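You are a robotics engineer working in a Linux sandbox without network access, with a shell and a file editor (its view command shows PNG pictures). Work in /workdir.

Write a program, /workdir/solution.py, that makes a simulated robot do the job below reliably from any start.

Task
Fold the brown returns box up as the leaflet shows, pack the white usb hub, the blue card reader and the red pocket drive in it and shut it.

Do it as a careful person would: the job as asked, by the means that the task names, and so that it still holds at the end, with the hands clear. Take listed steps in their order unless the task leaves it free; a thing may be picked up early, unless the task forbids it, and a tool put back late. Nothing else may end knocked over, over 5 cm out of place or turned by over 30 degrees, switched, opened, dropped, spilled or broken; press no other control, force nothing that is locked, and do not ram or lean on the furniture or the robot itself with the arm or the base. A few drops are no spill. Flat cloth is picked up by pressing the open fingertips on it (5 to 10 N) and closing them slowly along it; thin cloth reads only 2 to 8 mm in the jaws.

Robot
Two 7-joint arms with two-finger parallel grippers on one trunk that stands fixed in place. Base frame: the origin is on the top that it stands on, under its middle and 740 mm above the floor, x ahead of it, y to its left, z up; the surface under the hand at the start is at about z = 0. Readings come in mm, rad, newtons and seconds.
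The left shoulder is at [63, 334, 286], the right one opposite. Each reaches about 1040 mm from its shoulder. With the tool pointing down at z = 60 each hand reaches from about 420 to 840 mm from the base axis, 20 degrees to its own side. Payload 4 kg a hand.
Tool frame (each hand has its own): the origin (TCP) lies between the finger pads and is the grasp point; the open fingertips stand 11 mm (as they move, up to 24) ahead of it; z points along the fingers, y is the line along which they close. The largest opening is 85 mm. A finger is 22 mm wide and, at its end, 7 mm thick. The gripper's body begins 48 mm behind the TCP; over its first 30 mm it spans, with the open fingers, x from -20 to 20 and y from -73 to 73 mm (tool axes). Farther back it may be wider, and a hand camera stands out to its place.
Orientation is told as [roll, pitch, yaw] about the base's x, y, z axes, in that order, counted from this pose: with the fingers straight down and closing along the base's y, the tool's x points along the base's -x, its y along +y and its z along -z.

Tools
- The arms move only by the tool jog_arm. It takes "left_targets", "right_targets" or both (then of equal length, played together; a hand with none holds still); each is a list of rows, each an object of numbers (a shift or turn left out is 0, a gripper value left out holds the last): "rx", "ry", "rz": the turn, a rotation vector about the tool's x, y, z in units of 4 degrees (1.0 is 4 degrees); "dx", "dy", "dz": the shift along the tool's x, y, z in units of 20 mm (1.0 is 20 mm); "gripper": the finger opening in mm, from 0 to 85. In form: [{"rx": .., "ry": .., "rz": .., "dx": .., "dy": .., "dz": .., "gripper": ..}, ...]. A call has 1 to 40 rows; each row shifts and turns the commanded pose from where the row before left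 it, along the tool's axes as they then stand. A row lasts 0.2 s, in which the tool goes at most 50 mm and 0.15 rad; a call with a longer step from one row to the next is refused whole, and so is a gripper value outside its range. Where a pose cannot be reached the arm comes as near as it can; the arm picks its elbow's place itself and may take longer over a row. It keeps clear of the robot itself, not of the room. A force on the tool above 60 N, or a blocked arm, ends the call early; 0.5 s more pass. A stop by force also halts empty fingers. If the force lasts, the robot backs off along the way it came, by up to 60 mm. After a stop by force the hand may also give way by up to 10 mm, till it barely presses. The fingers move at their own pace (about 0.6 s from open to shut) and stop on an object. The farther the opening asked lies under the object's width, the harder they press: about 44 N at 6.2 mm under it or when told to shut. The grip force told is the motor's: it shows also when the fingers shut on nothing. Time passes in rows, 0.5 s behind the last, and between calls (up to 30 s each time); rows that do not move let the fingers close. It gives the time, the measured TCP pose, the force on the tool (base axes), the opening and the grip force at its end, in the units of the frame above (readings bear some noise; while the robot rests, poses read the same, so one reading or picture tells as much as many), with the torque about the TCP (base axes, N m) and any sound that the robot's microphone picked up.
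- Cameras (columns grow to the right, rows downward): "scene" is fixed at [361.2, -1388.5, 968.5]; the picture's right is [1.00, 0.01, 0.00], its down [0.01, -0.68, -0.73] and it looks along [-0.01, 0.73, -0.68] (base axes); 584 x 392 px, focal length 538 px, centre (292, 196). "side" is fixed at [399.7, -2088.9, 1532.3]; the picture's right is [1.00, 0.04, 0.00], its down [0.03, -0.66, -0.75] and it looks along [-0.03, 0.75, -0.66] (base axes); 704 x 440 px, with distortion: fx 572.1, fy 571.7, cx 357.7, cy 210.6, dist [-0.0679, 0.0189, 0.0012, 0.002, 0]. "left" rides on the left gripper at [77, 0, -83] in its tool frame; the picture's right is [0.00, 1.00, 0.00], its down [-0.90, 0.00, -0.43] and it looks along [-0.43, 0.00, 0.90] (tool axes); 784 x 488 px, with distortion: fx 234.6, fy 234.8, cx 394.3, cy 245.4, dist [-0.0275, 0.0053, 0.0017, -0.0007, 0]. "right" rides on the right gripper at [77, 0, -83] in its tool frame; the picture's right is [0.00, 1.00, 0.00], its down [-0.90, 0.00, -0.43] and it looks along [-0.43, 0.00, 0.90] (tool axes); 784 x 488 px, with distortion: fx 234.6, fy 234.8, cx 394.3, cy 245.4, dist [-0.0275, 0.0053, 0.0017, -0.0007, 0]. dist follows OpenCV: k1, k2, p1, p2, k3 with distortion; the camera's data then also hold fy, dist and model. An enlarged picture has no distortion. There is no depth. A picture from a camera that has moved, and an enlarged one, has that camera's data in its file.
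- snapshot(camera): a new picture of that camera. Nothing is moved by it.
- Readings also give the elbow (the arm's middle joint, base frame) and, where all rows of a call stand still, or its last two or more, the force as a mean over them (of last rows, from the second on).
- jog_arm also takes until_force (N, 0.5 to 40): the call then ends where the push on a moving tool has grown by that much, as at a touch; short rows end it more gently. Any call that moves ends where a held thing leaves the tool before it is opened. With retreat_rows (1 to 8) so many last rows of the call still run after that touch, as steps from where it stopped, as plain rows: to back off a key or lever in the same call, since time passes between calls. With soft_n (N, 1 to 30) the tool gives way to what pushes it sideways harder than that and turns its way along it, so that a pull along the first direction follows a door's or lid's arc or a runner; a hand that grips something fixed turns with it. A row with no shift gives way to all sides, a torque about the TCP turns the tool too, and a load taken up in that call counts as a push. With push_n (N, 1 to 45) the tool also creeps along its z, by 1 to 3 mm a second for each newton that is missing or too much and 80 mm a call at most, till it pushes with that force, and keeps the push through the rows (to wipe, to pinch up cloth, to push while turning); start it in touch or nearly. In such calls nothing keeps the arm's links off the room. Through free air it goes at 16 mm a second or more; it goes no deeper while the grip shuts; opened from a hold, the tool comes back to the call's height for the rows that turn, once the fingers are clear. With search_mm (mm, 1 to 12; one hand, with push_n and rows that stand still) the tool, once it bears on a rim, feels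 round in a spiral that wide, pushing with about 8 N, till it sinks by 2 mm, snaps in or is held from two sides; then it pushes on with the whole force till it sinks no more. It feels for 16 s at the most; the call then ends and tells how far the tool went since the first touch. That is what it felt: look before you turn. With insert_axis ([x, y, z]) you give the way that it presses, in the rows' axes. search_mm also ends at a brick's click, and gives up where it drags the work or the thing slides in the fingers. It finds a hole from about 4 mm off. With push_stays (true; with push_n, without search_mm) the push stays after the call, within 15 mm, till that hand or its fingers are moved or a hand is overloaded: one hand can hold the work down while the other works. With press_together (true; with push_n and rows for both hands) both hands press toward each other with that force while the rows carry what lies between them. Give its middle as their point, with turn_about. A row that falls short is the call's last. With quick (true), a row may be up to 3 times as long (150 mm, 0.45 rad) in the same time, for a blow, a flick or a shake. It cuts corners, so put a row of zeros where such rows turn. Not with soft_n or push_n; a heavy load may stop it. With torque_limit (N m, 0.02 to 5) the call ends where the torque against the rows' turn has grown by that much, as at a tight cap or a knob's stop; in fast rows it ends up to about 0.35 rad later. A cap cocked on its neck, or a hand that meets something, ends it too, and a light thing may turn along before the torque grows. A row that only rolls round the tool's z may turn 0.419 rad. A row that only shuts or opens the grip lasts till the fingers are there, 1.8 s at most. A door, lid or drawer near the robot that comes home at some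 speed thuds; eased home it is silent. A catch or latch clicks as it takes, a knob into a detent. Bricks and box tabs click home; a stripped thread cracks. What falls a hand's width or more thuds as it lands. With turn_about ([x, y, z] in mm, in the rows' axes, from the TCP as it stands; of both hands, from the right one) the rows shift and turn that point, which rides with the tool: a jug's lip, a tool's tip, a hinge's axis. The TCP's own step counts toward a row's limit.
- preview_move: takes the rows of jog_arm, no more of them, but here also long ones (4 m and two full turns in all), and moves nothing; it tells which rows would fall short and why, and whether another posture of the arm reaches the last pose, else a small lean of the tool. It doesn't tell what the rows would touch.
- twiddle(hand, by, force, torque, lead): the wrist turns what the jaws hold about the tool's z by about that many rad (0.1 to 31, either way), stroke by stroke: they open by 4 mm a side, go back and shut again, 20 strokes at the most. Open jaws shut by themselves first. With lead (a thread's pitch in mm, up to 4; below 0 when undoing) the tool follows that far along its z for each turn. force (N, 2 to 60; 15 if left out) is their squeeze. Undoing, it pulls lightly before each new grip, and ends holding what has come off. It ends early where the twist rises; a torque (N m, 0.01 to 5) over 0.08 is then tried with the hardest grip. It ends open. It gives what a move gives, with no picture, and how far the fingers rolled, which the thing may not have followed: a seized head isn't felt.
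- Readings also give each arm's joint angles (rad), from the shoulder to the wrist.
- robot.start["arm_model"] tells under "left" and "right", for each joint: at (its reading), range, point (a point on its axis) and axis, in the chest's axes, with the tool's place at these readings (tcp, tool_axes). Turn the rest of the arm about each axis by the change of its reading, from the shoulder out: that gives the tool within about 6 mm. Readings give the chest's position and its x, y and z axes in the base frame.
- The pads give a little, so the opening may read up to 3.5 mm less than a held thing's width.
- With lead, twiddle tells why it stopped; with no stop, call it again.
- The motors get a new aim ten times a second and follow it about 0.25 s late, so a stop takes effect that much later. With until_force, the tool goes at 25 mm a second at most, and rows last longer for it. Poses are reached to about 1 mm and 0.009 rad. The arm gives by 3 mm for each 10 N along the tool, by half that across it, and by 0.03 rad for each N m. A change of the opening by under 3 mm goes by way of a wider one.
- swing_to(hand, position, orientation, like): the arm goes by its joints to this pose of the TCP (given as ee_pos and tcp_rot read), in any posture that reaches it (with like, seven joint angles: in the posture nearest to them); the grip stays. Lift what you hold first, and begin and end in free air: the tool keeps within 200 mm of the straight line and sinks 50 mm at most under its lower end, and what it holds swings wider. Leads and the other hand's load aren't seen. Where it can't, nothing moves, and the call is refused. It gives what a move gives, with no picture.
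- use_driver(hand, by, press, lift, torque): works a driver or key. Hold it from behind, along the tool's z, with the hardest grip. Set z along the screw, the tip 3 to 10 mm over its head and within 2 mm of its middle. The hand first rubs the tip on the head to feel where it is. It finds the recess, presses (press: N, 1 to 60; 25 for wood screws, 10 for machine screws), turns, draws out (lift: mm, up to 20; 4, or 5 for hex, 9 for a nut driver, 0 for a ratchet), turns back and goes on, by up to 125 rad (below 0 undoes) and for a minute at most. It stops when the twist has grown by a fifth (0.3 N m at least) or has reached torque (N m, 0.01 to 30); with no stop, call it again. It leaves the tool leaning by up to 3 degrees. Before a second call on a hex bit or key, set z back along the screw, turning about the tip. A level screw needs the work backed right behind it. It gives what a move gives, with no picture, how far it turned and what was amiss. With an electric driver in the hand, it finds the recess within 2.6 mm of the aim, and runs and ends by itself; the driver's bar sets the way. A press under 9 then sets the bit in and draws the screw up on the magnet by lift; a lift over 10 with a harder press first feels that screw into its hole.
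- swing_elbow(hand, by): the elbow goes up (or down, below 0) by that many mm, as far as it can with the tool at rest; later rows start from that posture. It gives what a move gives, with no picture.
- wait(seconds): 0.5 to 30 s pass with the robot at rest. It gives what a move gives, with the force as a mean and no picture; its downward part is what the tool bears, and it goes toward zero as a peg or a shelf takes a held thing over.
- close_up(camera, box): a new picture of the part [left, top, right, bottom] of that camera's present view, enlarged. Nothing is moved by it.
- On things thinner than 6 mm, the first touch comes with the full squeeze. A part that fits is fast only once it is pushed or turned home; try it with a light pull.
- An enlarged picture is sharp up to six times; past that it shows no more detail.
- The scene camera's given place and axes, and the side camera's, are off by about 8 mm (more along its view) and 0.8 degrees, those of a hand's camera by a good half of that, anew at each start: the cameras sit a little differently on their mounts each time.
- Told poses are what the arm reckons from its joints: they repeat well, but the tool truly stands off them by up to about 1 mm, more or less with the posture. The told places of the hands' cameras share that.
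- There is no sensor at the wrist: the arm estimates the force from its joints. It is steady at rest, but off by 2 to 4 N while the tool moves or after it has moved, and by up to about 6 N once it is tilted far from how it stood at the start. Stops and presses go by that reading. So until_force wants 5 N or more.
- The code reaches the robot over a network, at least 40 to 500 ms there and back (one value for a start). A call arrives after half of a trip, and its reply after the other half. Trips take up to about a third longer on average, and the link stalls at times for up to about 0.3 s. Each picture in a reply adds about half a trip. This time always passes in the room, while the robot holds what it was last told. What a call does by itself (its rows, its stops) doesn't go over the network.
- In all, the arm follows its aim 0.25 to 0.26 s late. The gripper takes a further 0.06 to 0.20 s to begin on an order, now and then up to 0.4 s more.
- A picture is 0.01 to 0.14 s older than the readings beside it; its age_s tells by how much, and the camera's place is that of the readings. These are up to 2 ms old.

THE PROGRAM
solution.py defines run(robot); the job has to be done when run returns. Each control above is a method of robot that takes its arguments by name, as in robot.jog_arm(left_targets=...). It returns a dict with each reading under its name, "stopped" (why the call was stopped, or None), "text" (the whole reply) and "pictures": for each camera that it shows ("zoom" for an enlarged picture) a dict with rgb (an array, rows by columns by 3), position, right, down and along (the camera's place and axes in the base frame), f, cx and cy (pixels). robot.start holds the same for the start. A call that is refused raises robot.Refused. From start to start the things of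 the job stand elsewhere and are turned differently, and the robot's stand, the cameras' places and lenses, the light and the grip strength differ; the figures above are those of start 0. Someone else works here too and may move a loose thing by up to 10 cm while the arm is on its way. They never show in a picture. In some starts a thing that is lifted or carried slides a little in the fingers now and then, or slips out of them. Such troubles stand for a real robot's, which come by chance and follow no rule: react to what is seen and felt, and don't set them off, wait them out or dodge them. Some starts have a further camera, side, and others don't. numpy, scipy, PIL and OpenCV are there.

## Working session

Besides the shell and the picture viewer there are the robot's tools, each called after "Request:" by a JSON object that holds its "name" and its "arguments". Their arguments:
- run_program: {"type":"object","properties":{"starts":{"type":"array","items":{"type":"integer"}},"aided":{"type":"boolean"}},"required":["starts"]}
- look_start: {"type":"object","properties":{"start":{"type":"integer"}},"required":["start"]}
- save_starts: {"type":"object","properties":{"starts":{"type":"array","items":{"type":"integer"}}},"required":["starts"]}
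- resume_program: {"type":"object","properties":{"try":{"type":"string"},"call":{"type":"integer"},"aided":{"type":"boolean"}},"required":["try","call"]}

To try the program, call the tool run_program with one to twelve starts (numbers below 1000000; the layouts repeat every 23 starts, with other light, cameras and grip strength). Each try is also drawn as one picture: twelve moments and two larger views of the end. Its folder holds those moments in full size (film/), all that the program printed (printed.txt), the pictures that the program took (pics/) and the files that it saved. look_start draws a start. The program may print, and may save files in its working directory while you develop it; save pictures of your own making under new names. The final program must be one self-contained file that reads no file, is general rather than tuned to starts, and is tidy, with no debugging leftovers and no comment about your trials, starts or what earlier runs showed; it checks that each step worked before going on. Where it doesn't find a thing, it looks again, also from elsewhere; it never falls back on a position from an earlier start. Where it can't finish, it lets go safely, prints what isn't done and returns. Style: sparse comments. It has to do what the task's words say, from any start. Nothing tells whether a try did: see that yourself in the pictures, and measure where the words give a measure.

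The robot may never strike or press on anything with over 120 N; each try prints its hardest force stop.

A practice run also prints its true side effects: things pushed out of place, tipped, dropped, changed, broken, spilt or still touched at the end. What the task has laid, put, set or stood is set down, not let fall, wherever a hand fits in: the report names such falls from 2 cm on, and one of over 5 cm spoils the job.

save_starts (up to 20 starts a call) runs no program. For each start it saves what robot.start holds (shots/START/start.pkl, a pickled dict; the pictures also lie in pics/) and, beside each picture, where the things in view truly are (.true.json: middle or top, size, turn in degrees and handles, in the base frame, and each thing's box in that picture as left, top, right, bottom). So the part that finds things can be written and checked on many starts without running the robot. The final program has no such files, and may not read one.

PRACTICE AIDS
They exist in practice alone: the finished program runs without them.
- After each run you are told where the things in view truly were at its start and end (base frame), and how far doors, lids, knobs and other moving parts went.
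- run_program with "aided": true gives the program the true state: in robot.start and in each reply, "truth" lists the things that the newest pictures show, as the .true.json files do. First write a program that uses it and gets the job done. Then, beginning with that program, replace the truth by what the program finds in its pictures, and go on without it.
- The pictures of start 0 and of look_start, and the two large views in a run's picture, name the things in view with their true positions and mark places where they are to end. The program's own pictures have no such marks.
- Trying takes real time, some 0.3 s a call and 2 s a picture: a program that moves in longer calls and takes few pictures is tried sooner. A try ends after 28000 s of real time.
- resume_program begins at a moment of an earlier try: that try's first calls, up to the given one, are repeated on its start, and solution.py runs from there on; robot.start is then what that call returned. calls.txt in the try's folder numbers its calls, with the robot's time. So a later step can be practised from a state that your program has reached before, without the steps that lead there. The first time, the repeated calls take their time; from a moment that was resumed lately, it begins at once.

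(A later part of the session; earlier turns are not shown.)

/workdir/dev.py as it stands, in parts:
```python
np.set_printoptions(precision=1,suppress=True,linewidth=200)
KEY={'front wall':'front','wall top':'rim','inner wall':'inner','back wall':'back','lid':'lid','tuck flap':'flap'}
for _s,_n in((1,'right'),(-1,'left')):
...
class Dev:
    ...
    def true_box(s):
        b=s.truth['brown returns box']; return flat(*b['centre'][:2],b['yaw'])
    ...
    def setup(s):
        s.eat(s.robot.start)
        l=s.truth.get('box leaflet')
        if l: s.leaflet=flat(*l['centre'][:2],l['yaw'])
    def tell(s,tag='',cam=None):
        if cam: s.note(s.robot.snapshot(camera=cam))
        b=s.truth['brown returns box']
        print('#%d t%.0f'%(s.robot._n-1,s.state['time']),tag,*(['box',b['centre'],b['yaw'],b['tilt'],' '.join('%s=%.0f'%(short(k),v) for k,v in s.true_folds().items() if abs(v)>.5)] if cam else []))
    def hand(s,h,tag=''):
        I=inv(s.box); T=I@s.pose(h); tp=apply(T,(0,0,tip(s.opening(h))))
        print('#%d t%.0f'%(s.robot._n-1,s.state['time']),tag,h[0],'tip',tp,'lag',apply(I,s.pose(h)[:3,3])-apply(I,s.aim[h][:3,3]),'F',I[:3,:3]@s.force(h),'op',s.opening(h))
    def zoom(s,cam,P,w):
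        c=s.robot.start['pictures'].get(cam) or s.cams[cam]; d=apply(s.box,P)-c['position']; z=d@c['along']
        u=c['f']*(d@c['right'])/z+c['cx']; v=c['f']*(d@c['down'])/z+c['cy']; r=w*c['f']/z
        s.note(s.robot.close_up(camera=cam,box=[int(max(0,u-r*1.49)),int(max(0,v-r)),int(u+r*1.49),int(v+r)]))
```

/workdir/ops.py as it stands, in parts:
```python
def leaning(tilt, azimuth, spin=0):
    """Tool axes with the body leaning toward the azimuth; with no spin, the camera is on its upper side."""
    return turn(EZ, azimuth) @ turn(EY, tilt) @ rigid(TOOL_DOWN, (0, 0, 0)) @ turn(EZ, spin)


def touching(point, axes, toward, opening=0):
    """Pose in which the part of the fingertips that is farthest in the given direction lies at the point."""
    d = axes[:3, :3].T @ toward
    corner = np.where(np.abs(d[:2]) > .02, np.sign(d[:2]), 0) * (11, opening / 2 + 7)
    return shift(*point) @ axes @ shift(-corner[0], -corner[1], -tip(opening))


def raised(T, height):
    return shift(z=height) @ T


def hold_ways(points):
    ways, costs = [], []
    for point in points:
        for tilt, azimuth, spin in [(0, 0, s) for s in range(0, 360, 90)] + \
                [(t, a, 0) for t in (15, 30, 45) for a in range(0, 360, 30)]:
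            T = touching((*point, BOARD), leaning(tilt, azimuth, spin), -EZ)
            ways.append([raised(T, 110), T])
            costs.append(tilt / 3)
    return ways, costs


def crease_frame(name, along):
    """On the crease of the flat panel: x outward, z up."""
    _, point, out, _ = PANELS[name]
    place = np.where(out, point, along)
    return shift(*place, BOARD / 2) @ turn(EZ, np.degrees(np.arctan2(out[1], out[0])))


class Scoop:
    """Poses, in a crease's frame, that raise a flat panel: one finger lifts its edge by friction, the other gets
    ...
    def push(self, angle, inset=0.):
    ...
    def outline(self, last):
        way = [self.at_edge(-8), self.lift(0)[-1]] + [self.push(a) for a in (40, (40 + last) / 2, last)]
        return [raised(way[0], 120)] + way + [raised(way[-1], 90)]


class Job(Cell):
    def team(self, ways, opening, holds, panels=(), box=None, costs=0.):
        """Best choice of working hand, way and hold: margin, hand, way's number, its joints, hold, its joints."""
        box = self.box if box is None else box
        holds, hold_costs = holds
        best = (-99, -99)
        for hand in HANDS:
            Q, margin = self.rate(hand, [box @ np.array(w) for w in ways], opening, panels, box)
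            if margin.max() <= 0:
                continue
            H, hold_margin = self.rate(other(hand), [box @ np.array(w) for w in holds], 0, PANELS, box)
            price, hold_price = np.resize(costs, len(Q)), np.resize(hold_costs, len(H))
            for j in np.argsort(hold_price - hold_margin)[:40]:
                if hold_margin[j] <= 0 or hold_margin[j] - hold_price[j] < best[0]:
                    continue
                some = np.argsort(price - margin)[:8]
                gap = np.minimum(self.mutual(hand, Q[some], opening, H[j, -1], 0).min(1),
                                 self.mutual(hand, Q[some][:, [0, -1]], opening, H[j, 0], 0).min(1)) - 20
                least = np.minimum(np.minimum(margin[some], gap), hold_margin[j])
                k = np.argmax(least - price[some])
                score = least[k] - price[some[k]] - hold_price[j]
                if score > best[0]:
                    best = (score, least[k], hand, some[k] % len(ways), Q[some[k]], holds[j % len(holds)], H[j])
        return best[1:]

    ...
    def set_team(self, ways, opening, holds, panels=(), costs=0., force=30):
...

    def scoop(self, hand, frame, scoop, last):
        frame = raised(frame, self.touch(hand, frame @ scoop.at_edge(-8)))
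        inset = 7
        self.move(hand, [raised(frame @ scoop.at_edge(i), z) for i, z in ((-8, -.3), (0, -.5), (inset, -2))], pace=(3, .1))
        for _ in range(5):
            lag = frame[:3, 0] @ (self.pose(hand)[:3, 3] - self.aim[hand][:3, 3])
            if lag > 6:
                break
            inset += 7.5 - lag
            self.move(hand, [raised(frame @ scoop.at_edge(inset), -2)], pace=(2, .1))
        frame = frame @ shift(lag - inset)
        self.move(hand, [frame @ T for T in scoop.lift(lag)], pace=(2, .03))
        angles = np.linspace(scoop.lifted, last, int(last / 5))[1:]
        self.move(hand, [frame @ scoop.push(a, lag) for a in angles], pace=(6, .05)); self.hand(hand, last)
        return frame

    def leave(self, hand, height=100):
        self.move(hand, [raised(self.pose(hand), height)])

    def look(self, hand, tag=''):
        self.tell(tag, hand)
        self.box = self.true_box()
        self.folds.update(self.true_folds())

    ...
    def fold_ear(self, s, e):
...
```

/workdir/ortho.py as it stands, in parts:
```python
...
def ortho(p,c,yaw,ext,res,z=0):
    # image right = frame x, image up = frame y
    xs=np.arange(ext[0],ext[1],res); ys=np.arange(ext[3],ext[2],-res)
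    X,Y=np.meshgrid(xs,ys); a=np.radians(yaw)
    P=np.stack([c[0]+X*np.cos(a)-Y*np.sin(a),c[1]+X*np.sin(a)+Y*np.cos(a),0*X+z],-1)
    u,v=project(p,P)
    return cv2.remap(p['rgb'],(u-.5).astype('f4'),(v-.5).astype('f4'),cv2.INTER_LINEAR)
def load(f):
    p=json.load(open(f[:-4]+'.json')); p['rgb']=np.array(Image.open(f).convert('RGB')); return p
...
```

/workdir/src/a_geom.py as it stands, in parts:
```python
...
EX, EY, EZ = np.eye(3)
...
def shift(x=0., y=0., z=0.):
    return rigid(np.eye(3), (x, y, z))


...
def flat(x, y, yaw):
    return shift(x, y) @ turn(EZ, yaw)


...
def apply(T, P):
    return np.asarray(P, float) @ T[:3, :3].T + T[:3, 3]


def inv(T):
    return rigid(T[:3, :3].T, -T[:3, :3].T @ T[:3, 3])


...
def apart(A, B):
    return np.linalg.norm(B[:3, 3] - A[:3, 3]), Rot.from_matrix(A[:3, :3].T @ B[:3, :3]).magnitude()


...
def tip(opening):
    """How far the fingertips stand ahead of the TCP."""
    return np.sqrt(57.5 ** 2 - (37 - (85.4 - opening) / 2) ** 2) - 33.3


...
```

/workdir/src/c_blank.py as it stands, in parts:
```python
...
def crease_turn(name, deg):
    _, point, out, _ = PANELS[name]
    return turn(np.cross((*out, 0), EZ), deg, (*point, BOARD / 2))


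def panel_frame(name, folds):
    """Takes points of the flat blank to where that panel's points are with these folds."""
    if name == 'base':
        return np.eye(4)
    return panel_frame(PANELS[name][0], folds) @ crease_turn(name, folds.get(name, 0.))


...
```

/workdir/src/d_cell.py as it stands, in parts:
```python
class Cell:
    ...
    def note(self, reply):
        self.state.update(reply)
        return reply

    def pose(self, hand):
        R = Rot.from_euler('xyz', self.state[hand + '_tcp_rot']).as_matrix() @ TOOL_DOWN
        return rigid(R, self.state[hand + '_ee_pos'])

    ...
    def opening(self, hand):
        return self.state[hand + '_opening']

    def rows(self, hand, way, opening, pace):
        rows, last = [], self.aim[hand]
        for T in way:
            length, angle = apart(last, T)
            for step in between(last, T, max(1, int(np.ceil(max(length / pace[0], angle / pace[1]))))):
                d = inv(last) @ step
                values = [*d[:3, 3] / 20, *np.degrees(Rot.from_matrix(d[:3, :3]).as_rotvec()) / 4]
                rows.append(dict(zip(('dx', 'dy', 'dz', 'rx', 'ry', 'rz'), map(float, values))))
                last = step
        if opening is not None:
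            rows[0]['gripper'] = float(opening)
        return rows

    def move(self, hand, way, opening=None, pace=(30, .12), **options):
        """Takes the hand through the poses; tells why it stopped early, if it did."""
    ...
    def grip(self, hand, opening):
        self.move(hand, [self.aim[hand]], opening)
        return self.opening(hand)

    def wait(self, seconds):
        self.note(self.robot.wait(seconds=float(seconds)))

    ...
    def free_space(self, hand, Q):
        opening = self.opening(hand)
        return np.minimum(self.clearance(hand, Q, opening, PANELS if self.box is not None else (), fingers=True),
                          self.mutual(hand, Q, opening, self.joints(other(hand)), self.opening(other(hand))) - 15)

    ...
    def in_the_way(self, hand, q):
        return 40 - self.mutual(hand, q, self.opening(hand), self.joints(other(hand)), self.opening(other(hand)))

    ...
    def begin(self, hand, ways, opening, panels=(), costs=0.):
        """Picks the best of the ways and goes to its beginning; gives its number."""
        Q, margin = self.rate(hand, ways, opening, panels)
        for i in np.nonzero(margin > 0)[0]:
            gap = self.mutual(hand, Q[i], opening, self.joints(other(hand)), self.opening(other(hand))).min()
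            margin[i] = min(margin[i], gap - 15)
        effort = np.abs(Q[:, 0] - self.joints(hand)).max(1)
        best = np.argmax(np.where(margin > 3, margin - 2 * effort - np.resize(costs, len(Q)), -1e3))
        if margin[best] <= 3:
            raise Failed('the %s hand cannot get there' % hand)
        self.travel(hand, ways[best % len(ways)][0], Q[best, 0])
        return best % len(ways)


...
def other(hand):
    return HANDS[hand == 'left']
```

```bash
cd /workdir; python3 - <<'E'
s=open('ops.py').read()
s=s.replace("H[j, 0], 0).min(1)) - 20","H[j, 0], 0).min(1)) - 8")
s=s.replace("ways.append([raised(T, 110), T])","ways.append([raised(T, 45) @ shift(z=-55), T])")
s=s.replace('''    def leave(self, hand, height=100):
        self.move(hand, [raised(self.pose(hand), height)])
''','''    def leave(self, hand, height=45):
        T = raised(self.pose(hand), height)
        self.move(hand, [T, T @ shift(z=-55)])
''')
open('ops.py','w').write(s)
s=open('src/d_cell.py').read()
s=s.replace("self.opening(other(hand))) - 15)","self.opening(other(hand))) - 8)").replace("gap - 15)","gap - 8)").replace("return 40 - self.mutual","return 18 - self.mutual")
open('src/d_cell.py','w').write(s)
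s=open('dev.py').read()
s=s.replace("'tuck flap'","'lid flap'")
open('dev.py','w').write(s)
E
cat > e1.py <<'E'
class X(Dev,Job): pass
def run(robot):
    x=X(robot); x.leaflet=flat(420,-53,-55); h='right'
    x.look(h); x.look('left'); x.folds['ear',1,-1]=85
    for s in(1,-1): x.fold_ear(s,1)
E
./m
```

```text
(no output)
```

Request:
{"name": "resume_program", "arguments": {"try": "runs/030_start22", "call": 140, "aided": true}}

```text
start 22: the program crashed; ended at 366 s after 2 calls; force stops 0; side effects: none; picture: runs/032_start22/film.png
truly, at the start (base frame, mm): brown returns box middle [245.0, -306.0, 2.0], turned 44.0 degrees; white usb hub middle [475.0, -635.0, 9.0], turned 104.0 degrees; brown returns box inside top [244.0, -305.0, 3.0], turned 44.0 degrees; blue card reader middle [448.0, -490.0, 9.0], turned -36.0 degrees; red pocket drive middle [559.0, -428.0, 8.0], turned -60.0 degrees; box leaflet middle [420.0, -53.0, 133.0], turned -55.0 degrees; brown returns box inner wall middle [361.0, -427.0, 2.0], turned to -0.0 degrees (shut 90.0, open 0.0); brown returns box wall top middle [340.0, -405.0, 2.0], turned to -0.0 degrees (shut 90.0, open 0.0); brown returns box front wall middle [320.0, -384.0, 2.0], turned to -0.0 degrees (shut 90.0, open 0.0); brown returns box left front ear middle [231.0, -469.0, 2.0], turned to -0.0 degrees (shut 90.0, open 0.0); brown returns box right front ear middle [408.0, -298.0, 2.0], turned to -0.0 degrees (shut 90.0, open 0.0); brown returns box right side middle [333.0, -220.0, 2.0], turned to 0.0 degrees (shut 90.0, open 0.0)
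truly, at the end (base frame, mm): brown returns box middle [402.0, -476.0, 2.0], turned 42.0 degrees; white usb hub middle [523.0, -806.0, 9.0], turned 45.0 degrees; brown returns box inside top [401.0, -475.0, 3.0], turned 42.0 degrees; blue card reader middle [594.0, -721.0, 9.0], turned -135.0 degrees; red pocket drive middle [707.0, -396.0, 8.0], turned -135.0 degrees; brown returns box left front ear middle [402.0, -585.0, 33.0], turned to 85.1 degrees (shut 90.0, open 0.0); brown returns box lid middle [261.0, -319.0, 2.0], turned to 0.4 degrees (shut 90.0, open 0.0); brown returns box lid flap middle [195.0, -246.0, 2.0], turned to 0.1 degrees (shut 90.0, open 0.0); brown returns box left side middle [327.0, -544.0, 28.0], turned to 79.5 degrees (shut 90.0, open 0.0); brown returns box right lid wing middle [342.0, -242.0, 2.0], turned to 0.1 degrees (shut 90.0, open 0.0); brown returns box left lid wing middle [175.0, -392.0, 2.0], turned to 0.1 degrees (shut 90.0, open 0.0); brown returns box front wall middle [475.0, -557.0, 2.0], turned to 0.2 degrees (shut 90.0, open 0.0); brown returns box back wall middle [330.0, -396.0, 2.0], turned to -0.5 degrees (shut 90.0, open 0.0); brown returns box wall top middle [495.0, -579.0, 2.0], turned to 0.2 degrees (shut 90.0, open 0.0); brown returns box inner wall middle [514.0, -601.0, 2.0], turned to 0.0 degrees (shut 90.0, open 0.0); brown returns box right back ear middle [406.0, -328.0, 28.0], turned to -0.1 degrees (shut 90.0, open 0.0)
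truly, parts that move: brown returns box inner wall turns from 90 (shut) to 0 (open) degrees: -0 at the start, -0 to -0 on the way, 0 at the end; brown returns box wall top turns from 90 (shut) to 0 (open) degrees: -0 at the start, -0 to 0.2 on the way, 0.2 at the end; brown returns box front wall turns from 90 (shut) to 0 (open) degrees: -0 at the start, -0 to 0.2 on the way, 0.2 at the end; brown returns box left front ear turns from 90 (shut) to 0 (open) degrees: -0 at the start, -0 to 85.1 on the way, 85.1 at the end; brown returns box right front ear turns from 90 (shut) to 0 (open) degrees: -0 at the start, -0 to -0 on the way, -0 at the end; brown returns box right side turns from 90 (shut) to 0 (open) degrees: 0 at the start, 0 to 0 on the way, 0 at the end; brown returns box lid turns from 90 (shut) to 0 (open) degrees: 0.4 at the start, 0.4 to 0.4 on the way, 0.4 at the end; brown returns box lid flap turns from 90 (shut) to 0 (open) degrees: 0.1 at the start, 0.1 to 0.1 on the way, 0.1 at the end
#1 t365  box [402.0, -476.0, 2.0] 42.0 0 ear--=85 side-=80
#2 t365  box [402.0, -476.0, 2.0] 42.0 0 ear--=85 side-=80
Traceback (most recent call last):
  File "solution.py", line 674, in run
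    for s in(1,-1): x.fold_ear(s,1)
                    ~~~~~~~~~~^^^^^
  File "solution.py", line 660, in fold_ear
    h, i, w, back = self.set_team(ways, 30, holds, costs=[0, 4, 4], force=18)
                    ~~~~~~~~~~~~~^^^^^^^^^^^^^^^^^^^^^^^^^^^^^^^^^^^^^^^^^^^^
  File "solution.py", line 596, in set_team
    margin, hand, i, Q, hold, H = self.team(ways, opening, holds, panels, costs=costs)
    ^^^^^^^^^^^^^^^^^^^^^^^^^^^
ValueError: not enough values to unpack (expected 6, got 1)
```

```bash
cd /workdir; cat > e1.py <<'E'
class X(Dev,Job): pass
def run(robot):
    x=X(robot); x.setup(); x.box=x.true_box(); h='right'
    for P in((0,-100,200),(0,60,200),(40,220,200)):
        ways=[]
        for a in range(0,360,30):
            T=x.box@shift(*P)@leaning(25,a)@shift(-77,0,83)
            ways.append([T])
        for h in('right','left'):
            try: x.begin(h,ways,85); break
            except Failed as e: print(e)
        x.tell('',h)
        x.note(robot.close_up(camera=h,box=[196,122,588,366]))
E
./m
```

```text
(no output)
```

Request:
{"name": "run_program", "arguments": {"starts": [3], "aided": true}}

```text
start 3: the program ran to its end; ended at 29 s after 13 calls; force stops 0; side effects: none; picture: runs/033_start3/film.png
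truly, at the start (base frame, mm): brown returns box middle [250.0, -263.0, 2.0], turned 55.0 degrees; white usb hub middle [393.0, -637.0, 9.0], turned -27.0 degrees; brown returns box inside top [248.0, -262.0, 3.0], turned 55.0 degrees; blue card reader middle [408.0, -495.0, 9.0], turned 69.0 degrees; red pocket drive middle [514.0, -371.0, 8.0], turned -109.0 degrees; box leaflet middle [475.0, -56.0, 133.0], turned -51.0 degrees; brown returns box left front ear middle [268.0, -425.0, 2.0], turned to -0.0 degrees (shut 90.0, open 0.0); brown returns box inner wall middle [387.0, -359.0, 2.0], turned to -0.0 degrees (shut 90.0, open 0.0); brown returns box wall top middle [363.0, -342.0, 2.0], turned to -0.0 degrees (shut 90.0, open 0.0); brown returns box front wall middle [339.0, -325.0, 2.0], turned to -0.0 degrees (shut 90.0, open 0.0); brown returns box left side middle [179.0, -364.0, 2.0], turned to 0.0 degrees (shut 90.0, open 0.0); brown returns box right front ear middle [408.0, -223.0, 2.0], turned to -0.0 degrees (shut 90.0, open 0.0); brown returns box right side middle [320.0, -162.0, 2.0], turned to 0.0 degrees (shut 90.0, open 0.0); brown returns box left back ear middle [91.0, -303.0, 2.0], turned to 0.0 degrees (shut 90.0, open 0.0); brown returns box right back ear middle [231.0, -101.0, 2.0], turned to 0.0 degrees (shut 90.0, open 0.0); brown returns box back wall middle [161.0, -201.0, 2.0], turned to -0.0 degrees (shut 90.0, open 0.0)
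truly, at the end (base frame, mm): brown returns box middle [250.0, -263.0, 2.0], turned 55.0 degrees; white usb hub middle [393.0, -637.0, 9.0], turned -27.0 degrees; brown returns box inside top [248.0, -262.0, 3.0], turned 55.0 degrees; blue card reader middle [408.0, -495.0, 9.0], turned 69.0 degrees; red pocket drive middle [514.0, -371.0, 8.0], turned -109.0 degrees; brown returns box right lid wing middle [137.0, -48.0, 2.0], turned to 0.0 degrees (shut 90.0, open 0.0); brown returns box lid middle [76.0, -143.0, 2.0], turned to 0.0 degrees (shut 90.0, open 0.0); brown returns box back wall middle [161.0, -201.0, 2.0], turned to -0.0 degrees (shut 90.0, open 0.0); brown returns box right back ear middle [231.0, -101.0, 2.0], turned to 0.0 degrees (shut 90.0, open 0.0); brown returns box lid flap middle [-5.0, -87.0, 2.0], turned to 0.0 degrees (shut 90.0, open 0.0); brown returns box left lid wing middle [9.0, -233.0, 2.0], turned to 0.0 degrees (shut 90.0, open 0.0); brown returns box left back ear middle [91.0, -303.0, 2.0], turned to 0.0 degrees (shut 90.0, open 0.0); brown returns box right side middle [320.0, -162.0, 2.0], turned to 0.0 degrees (shut 90.0, open 0.0); box leaflet middle [475.0, -56.0, 133.0], turned -51.0 degrees; brown returns box left side middle [179.0, -364.0, 2.0], turned to 0.0 degrees (shut 90.0, open 0.0); brown returns box front wall middle [339.0, -325.0, 2.0], turned to -0.0 degrees (shut 90.0, open 0.0)
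truly, parts that move: brown returns box left front ear turns from 90 (shut) to 0 (open) degrees: -0 at the start, -0 to -0 on the way, -0 at the end; brown returns box inner wall turns from 90 (shut) to 0 (open) degrees: -0 at the start, -0 to -0 on the way, -0 at the end; brown returns box wall top turns from 90 (shut) to 0 (open) degrees: -0 at the start, -0 to -0 on the way, -0 at the end; brown returns box front wall turns from 90 (shut) to 0 (open) degrees: -0 at the start, -0 to -0 on the way, -0 at the end; brown returns box left side turns from 90 (shut) to 0 (open) degrees: 0 at the start, 0 to 0 on the way, 0 at the end; brown returns box right front ear turns from 90 (shut) to 0 (open) degrees: -0 at the start, -0 to -0 on the way, -0 at the end; brown returns box right side turns from 90 (shut) to 0 (open) degrees: 0 at the start, 0 to 0 on the way, 0 at the end; brown returns box left back ear turns from 90 (shut) to 0 (open) degrees: 0 at the start, 0 to 0 on the way, 0 at the end
#2 t3  box [250.0, -263.0, 2.0] 55.0 0 
#8 t13  box [250.0, -263.0, 2.0] 55.0 0 
#12 t28  box [250.0, -263.0, 2.0] 55.0 0
```

```bash
cd /workdir; ls runs/033_start3/pics; cat runs/033_start3/pics/003_zoom.json; cat > t.py <<'E'
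from ortho import *; import glob
fs=sorted(glob.glob('runs/033_start3/pics/*zoom.png'))
ims=[]
for f,ext in zip((fs[0],fs[2]),((-160,160,-205,-30),(-160,160,110,345))):
    p=load(f); o=ortho(p,(250,-263),55,ext,.25,3).copy()
    for x in range(-160,160,20): cv2.line(o,(int((x-ext[0])*4),0),(int((x-ext[0])*4),14),(255,255,0)); cv2.putText(o,str(x),(int((x-ext[0])*4),28),0,.4,(255,255,0))
    for y in range(-200,340,20):
        if ext[2]<y<ext[3]: cv2.line(o,(0,int((ext[3]-y)*4)),(14,int((ext[3]-y)*4)),(255,255,0)); cv2.putText(o,str(y),(16,int((ext[3]-y)*4)),0,.4,(255,255,0))
    ims.append(o)
Image.fromarray(np.vstack(ims[::-1])).save('v/m.png')
E
python3 t.py
```

```text
000_left.json
000_left.png
000_right.json
000_right.png
000_scene.json
000_scene.png
000_side.json
000_side.png
002_right.json
002_right.png
003_zoom.json
003_zoom.png
010_right.json
010_right.png
011_zoom.json
011_zoom.png
015_right.json
015_right.png
016_zoom.json
016_zoom.png
{"position": [331.4, -319.8, 199.0], "right": [-0.424, 0.9056, 0.0027], "down": [0.9056, 0.424, 0.0092], "along": [0.0071, 0.0064, -1.0], "f": 457.7, "cx": 395.8, "cy": 248.1, "age_s": 0.127}
```

View /workdir/v/m.png

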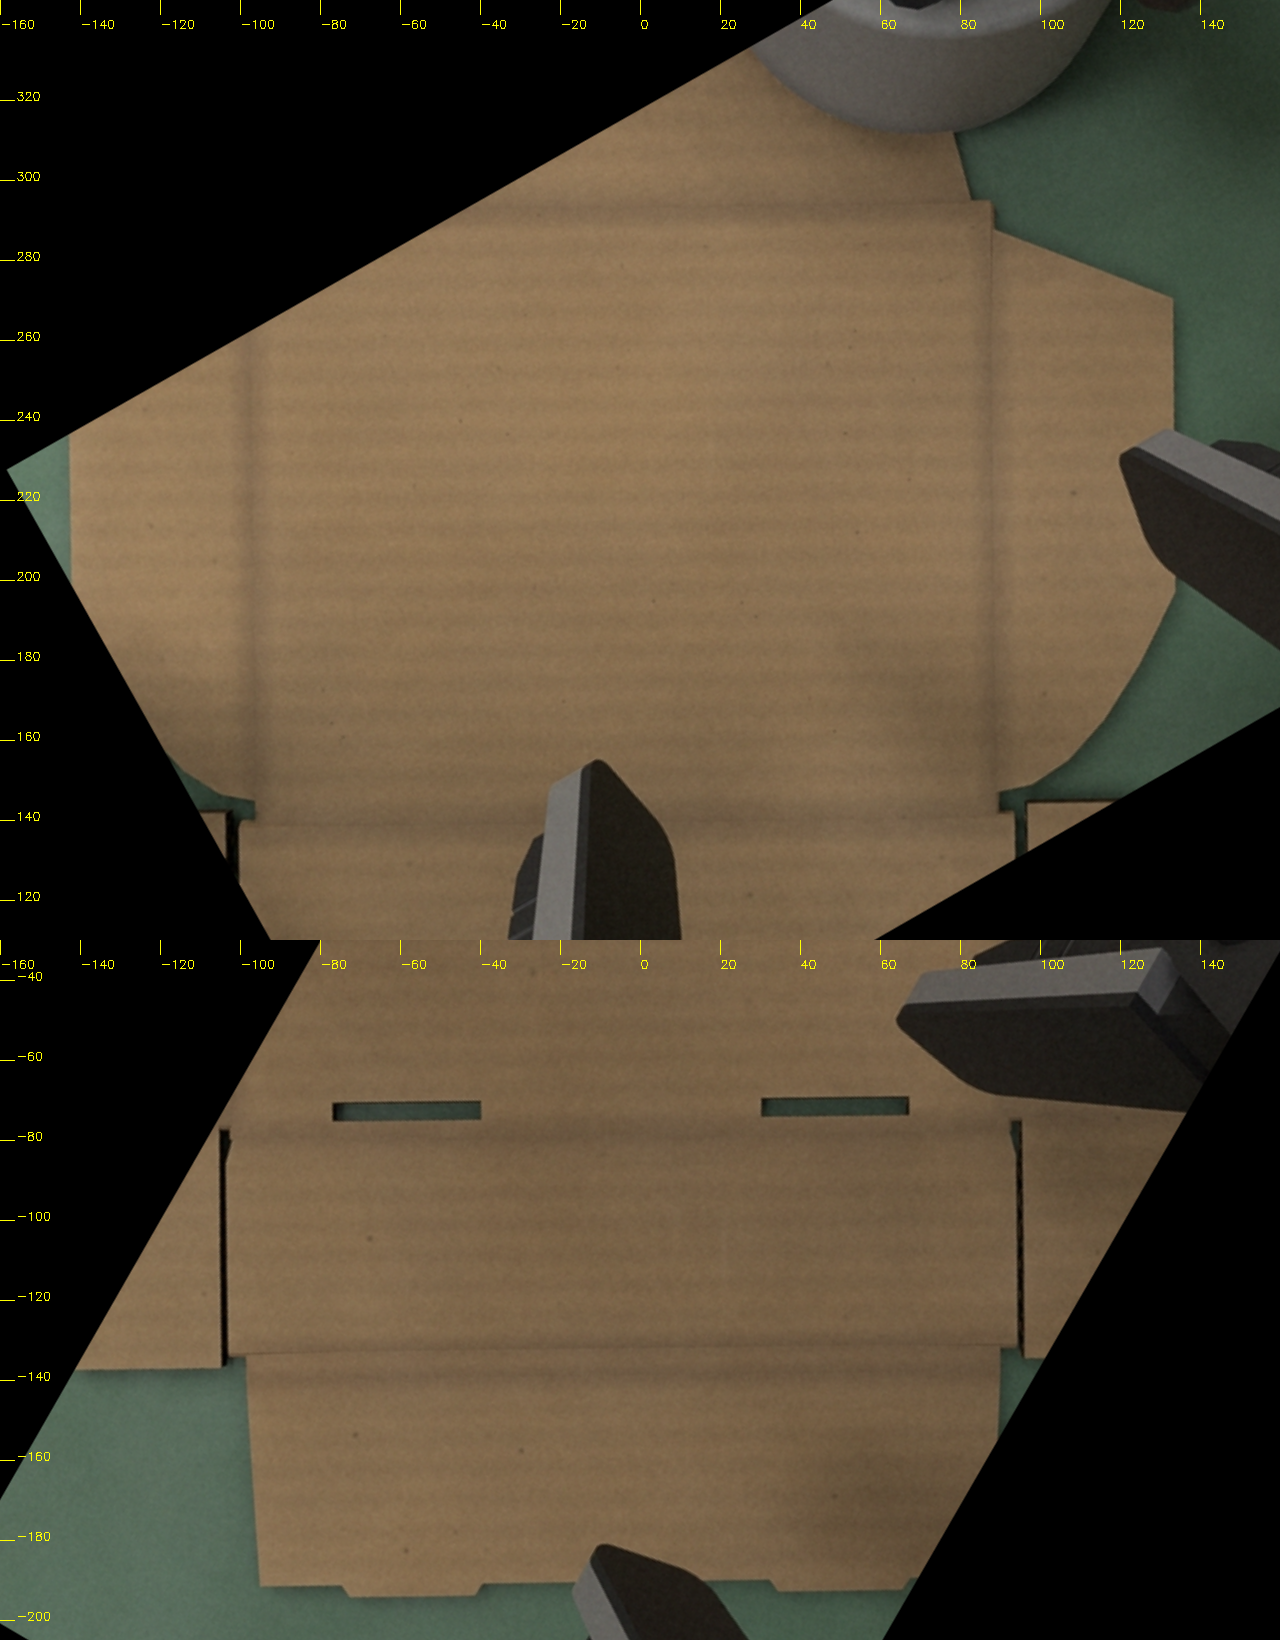

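```bash
cd /workdir; python3 - <<'E'
s=open('src/d_cell.py').read()
s=s.replace('''        for T in way:
            length, angle = apart(last, T)
''','''        for i, T in enumerate(way):
            first = len(rows)
            length, angle = apart(last, T)
''').replace('''        if opening is not None:
            rows[0]['gripper'] = float(opening)
''','''            if opening is not None:
                rows[first]['gripper'] = float(np.resize(opening, len(way))[i])
''')
open('src/d_cell.py','w').write(s)
s=open('ops.py').read()
s=s.replace('''    def scoop(self, hand, frame, scoop, last):''','''    def scoop(self, hand, frame, scoop, last, preload=6):''').replace("inset = 7\n","inset = preload + 1\n").replace("if lag > 6:","if lag > preload:").replace("inset += 7.5 - lag","inset += preload + 1.5 - lag")
s+='''
    def survey(self):
        for c in ('scene', 'side', 'left'):
            self.note(self.robot.snapshot(camera=c))
        self.look('right')

    def raise_front(self):
        top = shift(0, 3) @ crease_frame('inner', 0)
        def swing(sc, steps):
            return [shift(*apply(crease_turn('front', b), top[:3, 3]) - top[:3, 3]) @ top @ sc.push(b + r) for b, r in steps]
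        V = [Scoop(55.2, sp, f, 5) for sp in (0, 180) for f in (1, -1)]
        ways = [[top @ T for T in sc.outline(45)[:4]] + swing(sc, ((45, 45), (90, 50), (45, 15))) for sc in V]
        for w in ways:
            w.append(raised(w[-1], 60))
        h, i, w, back = self.set_team(ways, 40, hold_ways([(0, 30), (0, 0), (0, 108)]))
        self.look(h)
        F = self.scoop(h, self.box @ top, V[i], 45); self.look(h, 'cracked')
        B = F @ inv(top)
        for part in ([(b, 45) for b in range(5, 46, 5)], [(b, 45) for b in range(50, 91, 5)]):
            self.move(h, [B @ T for T in swing(V[i], part)], pace=(7, .1)); self.hand(h); self.look(h, 'up')
        self.wait(6)
        self.move(h, [B @ T for T in swing(V[i], ((75, 35), (60, 25), (45, 15), (35, 15)))], pace=(12, .1))
        self.leave(h); self.look(h, 'rest'); self.leave(other(h))

    def roll_front(self):
        def pushing(b, r, spin):
            P = apply(panel_frame('inner', {'front': b, 'rim': r / 2, 'inner': r / 2}), (0, -181, 0))
            return touching(P, leaning(0, 0, spin), EY, 60)
        def astride(z, opening, spin):
            return shift(0, -84 + opening / 2, z + tip(opening)) @ leaning(0, 0, spin)
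        first = [(42, 18), (55, 30), (70, 45), (85, 60), (90, 75), (90, 90)]
        V = (0, 180)
        ways = [[raised(pushing(*first[0], sp), 70), pushing(*first[0], sp), pushing(70, 45, sp), pushing(90, 90, sp),
                 astride(18, 36, sp), astride(110, 36, sp)] for sp in V]
        h, i, w, back = self.set_team(ways, 60, hold_ways([(0, 50), (0, 108), (0, 170)]), force=25)
        self.look(h)
        B, sp = self.box, V[i]
        self.move(h, [B @ pushing(*first[0], sp)], pace=(15, .1))
        self.move(h, [B @ pushing(*a, sp) for a in first], pace=(6, .1)); self.hand(h); self.look(h, 'level')
        self.move(h, [B @ pushing(90, 105, sp)], pace=(4, .1))
        self.move(h, [B @ astride(48, o, sp) @ shift(0, (1, -1)[i] * (42 - o) * 1., 0) for o in (54, 48, 42)], (54, 48, 42), pace=(4, .1)); self.hand(h); self.look(h, 'astride')
        self.move(h, [B @ astride(35, 38, sp), B @ astride(22, 34, sp)], (38, 34), pace=(4, .1)); self.hand(h); self.look(h, 'down')
        for o in (28, 22, 16, 10):
            self.move(h, [B @ astride(19, o, sp)], o, pace=(2, .1)); self.hand(h); self.look(h, o)
        print(self.grip(h, 0)); self.look(h, 'pinched')
        self.grip(h, 25); self.leave(h); self.look(h, 'free'); self.leave(other(h))
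'''
open('ops.py','w').write(s)
E
cat > e1.py <<'E'
class X(Dev,Job): pass
def run(robot):
    x=X(robot); x.leaflet=flat(420,-53,-55); h='right'
    x.survey()
    for s in(1,-1): x.fold_ear(s,1)
    x.raise_front()
E
./m
```

```text
(no output)
```

Request:
{"name": "resume_program", "arguments": {"try": "runs/030_start22", "call": 140, "aided": true}}

```text
start 22: the program crashed; ended at 367 s after 4 calls; force stops 0; side effects: none; picture: runs/034_start22/film.png
truly, at the start (base frame, mm): brown returns box middle [245.0, -306.0, 2.0], turned 44.0 degrees; white usb hub middle [475.0, -635.0, 9.0], turned 104.0 degrees; brown returns box inside top [244.0, -305.0, 3.0], turned 44.0 degrees; blue card reader middle [448.0, -490.0, 9.0], turned -36.0 degrees; red pocket drive middle [559.0, -428.0, 8.0], turned -60.0 degrees; box leaflet middle [420.0, -53.0, 133.0], turned -55.0 degrees; brown returns box inner wall middle [361.0, -427.0, 2.0], turned to -0.0 degrees (shut 90.0, open 0.0); brown returns box wall top middle [340.0, -405.0, 2.0], turned to -0.0 degrees (shut 90.0, open 0.0); brown returns box front wall middle [320.0, -384.0, 2.0], turned to -0.0 degrees (shut 90.0, open 0.0); brown returns box left front ear middle [231.0, -469.0, 2.0], turned to -0.0 degrees (shut 90.0, open 0.0); brown returns box right front ear middle [408.0, -298.0, 2.0], turned to -0.0 degrees (shut 90.0, open 0.0); brown returns box right side middle [333.0, -220.0, 2.0], turned to 0.0 degrees (shut 90.0, open 0.0)
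truly, at the end (base frame, mm): brown returns box middle [402.0, -476.0, 2.0], turned 42.0 degrees; white usb hub middle [523.0, -806.0, 9.0], turned 45.0 degrees; brown returns box inside top [401.0, -475.0, 3.0], turned 42.0 degrees; blue card reader middle [594.0, -721.0, 9.0], turned -135.0 degrees; red pocket drive middle [707.0, -396.0, 8.0], turned -135.0 degrees; brown returns box left front ear middle [402.0, -585.0, 33.0], turned to 85.1 degrees (shut 90.0, open 0.0); brown returns box lid middle [261.0, -319.0, 2.0], turned to 0.4 degrees (shut 90.0, open 0.0); brown returns box lid flap middle [195.0, -246.0, 2.0], turned to 0.1 degrees (shut 90.0, open 0.0); brown returns box left side middle [327.0, -544.0, 28.0], turned to 79.5 degrees (shut 90.0, open 0.0); brown returns box right lid wing middle [342.0, -242.0, 2.0], turned to 0.1 degrees (shut 90.0, open 0.0); brown returns box left lid wing middle [175.0, -392.0, 2.0], turned to 0.1 degrees (shut 90.0, open 0.0); brown returns box front wall middle [475.0, -557.0, 2.0], turned to 0.2 degrees (shut 90.0, open 0.0); brown returns box back wall middle [330.0, -396.0, 2.0], turned to -0.5 degrees (shut 90.0, open 0.0); brown returns box wall top middle [495.0, -579.0, 2.0], turned to 0.2 degrees (shut 90.0, open 0.0); brown returns box inner wall middle [514.0, -601.0, 2.0], turned to 0.0 degrees (shut 90.0, open 0.0); brown returns box right back ear middle [406.0, -328.0, 28.0], turned to -0.1 degrees (shut 90.0, open 0.0)
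truly, parts that move: brown returns box inner wall turns from 90 (shut) to 0 (open) degrees: -0 at the start, -0 to -0 on the way, 0 at the end; brown returns box wall top turns from 90 (shut) to 0 (open) degrees: -0 at the start, -0 to 0.2 on the way, 0.2 at the end; brown returns box front wall turns from 90 (shut) to 0 (open) degrees: -0 at the start, -0 to 0.2 on the way, 0.2 at the end; brown returns box left front ear turns from 90 (shut) to 0 (open) degrees: -0 at the start, -0 to 85.1 on the way, 85.1 at the end; brown returns box right front ear turns from 90 (shut) to 0 (open) degrees: -0 at the start, -0 to -0 on the way, -0 at the end; brown returns box right side turns from 90 (shut) to 0 (open) degrees: 0 at the start, 0 to 0 on the way, 0 at the end; brown returns box lid turns from 90 (shut) to 0 (open) degrees: 0.4 at the start, 0.4 to 0.4 on the way, 0.4 at the end; brown returns box lid flap turns from 90 (shut) to 0 (open) degrees: 0.1 at the start, 0.1 to 0.1 on the way, 0.1 at the end
#4 t365  box [402.0, -476.0, 2.0] 42.0 0 ear--=85 side-=80
Traceback (most recent call last):
  File "solution.py", line 721, in run
    for s in(1,-1): x.fold_ear(s,1)
                    ~~~~~~~~~~^^^^^
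  File "solution.py", line 661, in fold_ear
    h, i, w, back = self.set_team(ways, 30, holds, costs=[0, 4, 4], force=18)
                    ~~~~~~~~~~~~~^^^^^^^^^^^^^^^^^^^^^^^^^^^^^^^^^^^^^^^^^^^^
  File "solution.py", line 597, in set_team
    margin, hand, i, Q, hold, H = self.team(ways, opening, holds, panels, costs=costs)
    ^^^^^^^^^^^^^^^^^^^^^^^^^^^
ValueError: not enough values to unpack (expected 6, got 1)
```

```bash
cd /workdir; cat > e1.py <<'E'
class X(Dev,Job): pass
def run(robot):
    x=X(robot); x.leaflet=flat(420,-53,-55); h='right'
    x.folds={('side',1):77,('side',-1):80,('ear',1,-1):85,('ear',-1,-1):85}
    x.look(h)
    for s in(1,-1): x.fold_ear(s,1)
    x.raise_front()
E
./m
```

```text
(no output)
```

Request:
{"name": "resume_program", "arguments": {"try": "runs/030_start22", "call": 140, "aided": true}}

```text
start 22: the program crashed; ended at 416 s after 20 calls; force stops 0; side effects: none; picture: runs/035_start22/film.png
truly, at the start (base frame, mm): brown returns box middle [245.0, -306.0, 2.0], turned 44.0 degrees; white usb hub middle [475.0, -635.0, 9.0], turned 104.0 degrees; brown returns box inside top [244.0, -305.0, 3.0], turned 44.0 degrees; blue card reader middle [448.0, -490.0, 9.0], turned -36.0 degrees; red pocket drive middle [559.0, -428.0, 8.0], turned -60.0 degrees; box leaflet middle [420.0, -53.0, 133.0], turned -55.0 degrees; brown returns box inner wall middle [361.0, -427.0, 2.0], turned to -0.0 degrees (shut 90.0, open 0.0); brown returns box wall top middle [340.0, -405.0, 2.0], turned to -0.0 degrees (shut 90.0, open 0.0); brown returns box front wall middle [320.0, -384.0, 2.0], turned to -0.0 degrees (shut 90.0, open 0.0); brown returns box left front ear middle [231.0, -469.0, 2.0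], turned to -0.0 degrees (shut 90.0, open 0.0); brown returns box right front ear middle [408.0, -298.0, 2.0], turned to -0.0 degrees (shut 90.0, open 0.0); brown returns box right side middle [333.0, -220.0, 2.0], turned to 0.0 degrees (shut 90.0, open 0.0)
truly, at the end (base frame, mm): brown returns box middle [403.0, -477.0, 2.0], turned 42.0 degrees; white usb hub middle [523.0, -806.0, 9.0], turned 45.0 degrees; brown returns box inside top [401.0, -475.0, 3.0], turned 42.0 degrees; blue card reader middle [594.0, -721.0, 9.0], turned -135.0 degrees; red pocket drive middle [707.0, -396.0, 8.0], turned -135.0 degrees; brown returns box right back ear middle [404.0, -367.0, 34.0], turned to 85.5 degrees (shut 90.0, open 0.0); brown returns box lid middle [261.0, -320.0, 2.0], turned to 0.0 degrees (shut 90.0, open 0.0); brown returns box lid flap middle [195.0, -247.0, 2.0], turned to 0.1 degrees (shut 90.0, open 0.0); brown returns box right side middle [479.0, -408.0, 27.0], turned to 76.0 degrees (shut 90.0, open 0.0); brown returns box right lid wing middle [342.0, -242.0, 2.0], turned to 0.1 degrees (shut 90.0, open 0.0); brown returns box left lid wing middle [175.0, -392.0, 2.0], turned to 0.1 degrees (shut 90.0, open 0.0); brown returns box back wall middle [330.0, -396.0, 2.0], turned to -0.0 degrees (shut 90.0, open 0.0); brown returns box right front ear middle [512.0, -487.0, 34.0], turned to 84.8 degrees (shut 90.0, open 0.0); brown returns box left back ear middle [255.0, -465.0, 28.0], turned to -0.4 degrees (shut 90.0, open 0.0); brown returns box left side middle [327.0, -544.0, 28.0], turned to 79.5 degrees (shut 90.0, open 0.0); brown returns box front wall middle [475.0, -557.0, 2.0], turned to 0.2 degrees (shut 90.0, open 0.0)
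truly, parts that move: brown returns box inner wall turns from 90 (shut) to 0 (open) degrees: -0 at the start, -0 to -0 on the way, 0 at the end; brown returns box wall top turns from 90 (shut) to 0 (open) degrees: -0 at the start, -0 to 0.2 on the way, 0.2 at the end; brown returns box front wall turns from 90 (shut) to 0 (open) degrees: -0 at the start, -0 to 0.2 on the way, 0.2 at the end; brown returns box left front ear turns from 90 (shut) to 0 (open) degrees: -0 at the start, -0 to 85.1 on the way, 85.1 at the end; brown returns box right front ear turns from 90 (shut) to 0 (open) degrees: -0 at the start, -0 to 84.9 on the way, 84.8 at the end; brown returns box right side turns from 90 (shut) to 0 (open) degrees: 0 at the start, 0 to 77.3 on the way, 76 at the end; brown returns box lid turns from 90 (shut) to 0 (open) degrees: 0.4 at the start, 0 to 0.4 on the way, 0 at the end; brown returns box lid flap turns from 90 (shut) to 0 (open) degrees: 0.1 at the start, 0.1 to 0.1 on the way, 0.1 at the end
#1 t365  box [402.0, -476.0, 2.0] 42.0 0 ear--=85 side-=80
team 36.81603109393686 right 3 hold [ -2.2 236.2  28.9] [-1.3 -2.2 -9.7]
#10 t391  box [402.0, -477.0, 2.0] 42.0 0 ear--=85 side-=80 ear+-=85 side+=77
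grip 3.1
#12 t394  r tip [104.6 121.8  35.1] lag [ 0.4 -0.  -0. ] F [0.8 0.8 1.4] op 3.1
#13 t401  r tip [80.3 42.2 40.6] lag [ 0.8  0.3 -0.1] F [-2.5  1.1 -0.4] op 3.1
#15 t408  box [403.0, -477.0, 2.0] 42.0 0 ear--=85 side-=80 ear++=146 ear+-=85 side+=77
#19 t414 ear box [403.0, -477.0, 2.0] 42.0 0 ear--=85 side-=80 ear++=86 ear+-=85 side+=76
Traceback (most recent call last):
  File "solution.py", line 722, in run
    for s in(1,-1): x.fold_ear(s,1)
                    ~~~~~~~~~~^^^^^
  File "solution.py", line 661, in fold_ear
    h, i, w, back = self.set_team(ways, 30, holds, costs=[0, 4, 4], force=18)
                    ~~~~~~~~~~~~~^^^^^^^^^^^^^^^^^^^^^^^^^^^^^^^^^^^^^^^^^^^^
  File "solution.py", line 597, in set_team
    margin, hand, i, Q, hold, H = self.team(ways, opening, holds, panels, costs=costs)
    ^^^^^^^^^^^^^^^^^^^^^^^^^^^
ValueError: not enough values to unpack (expected 6, got 1)
```

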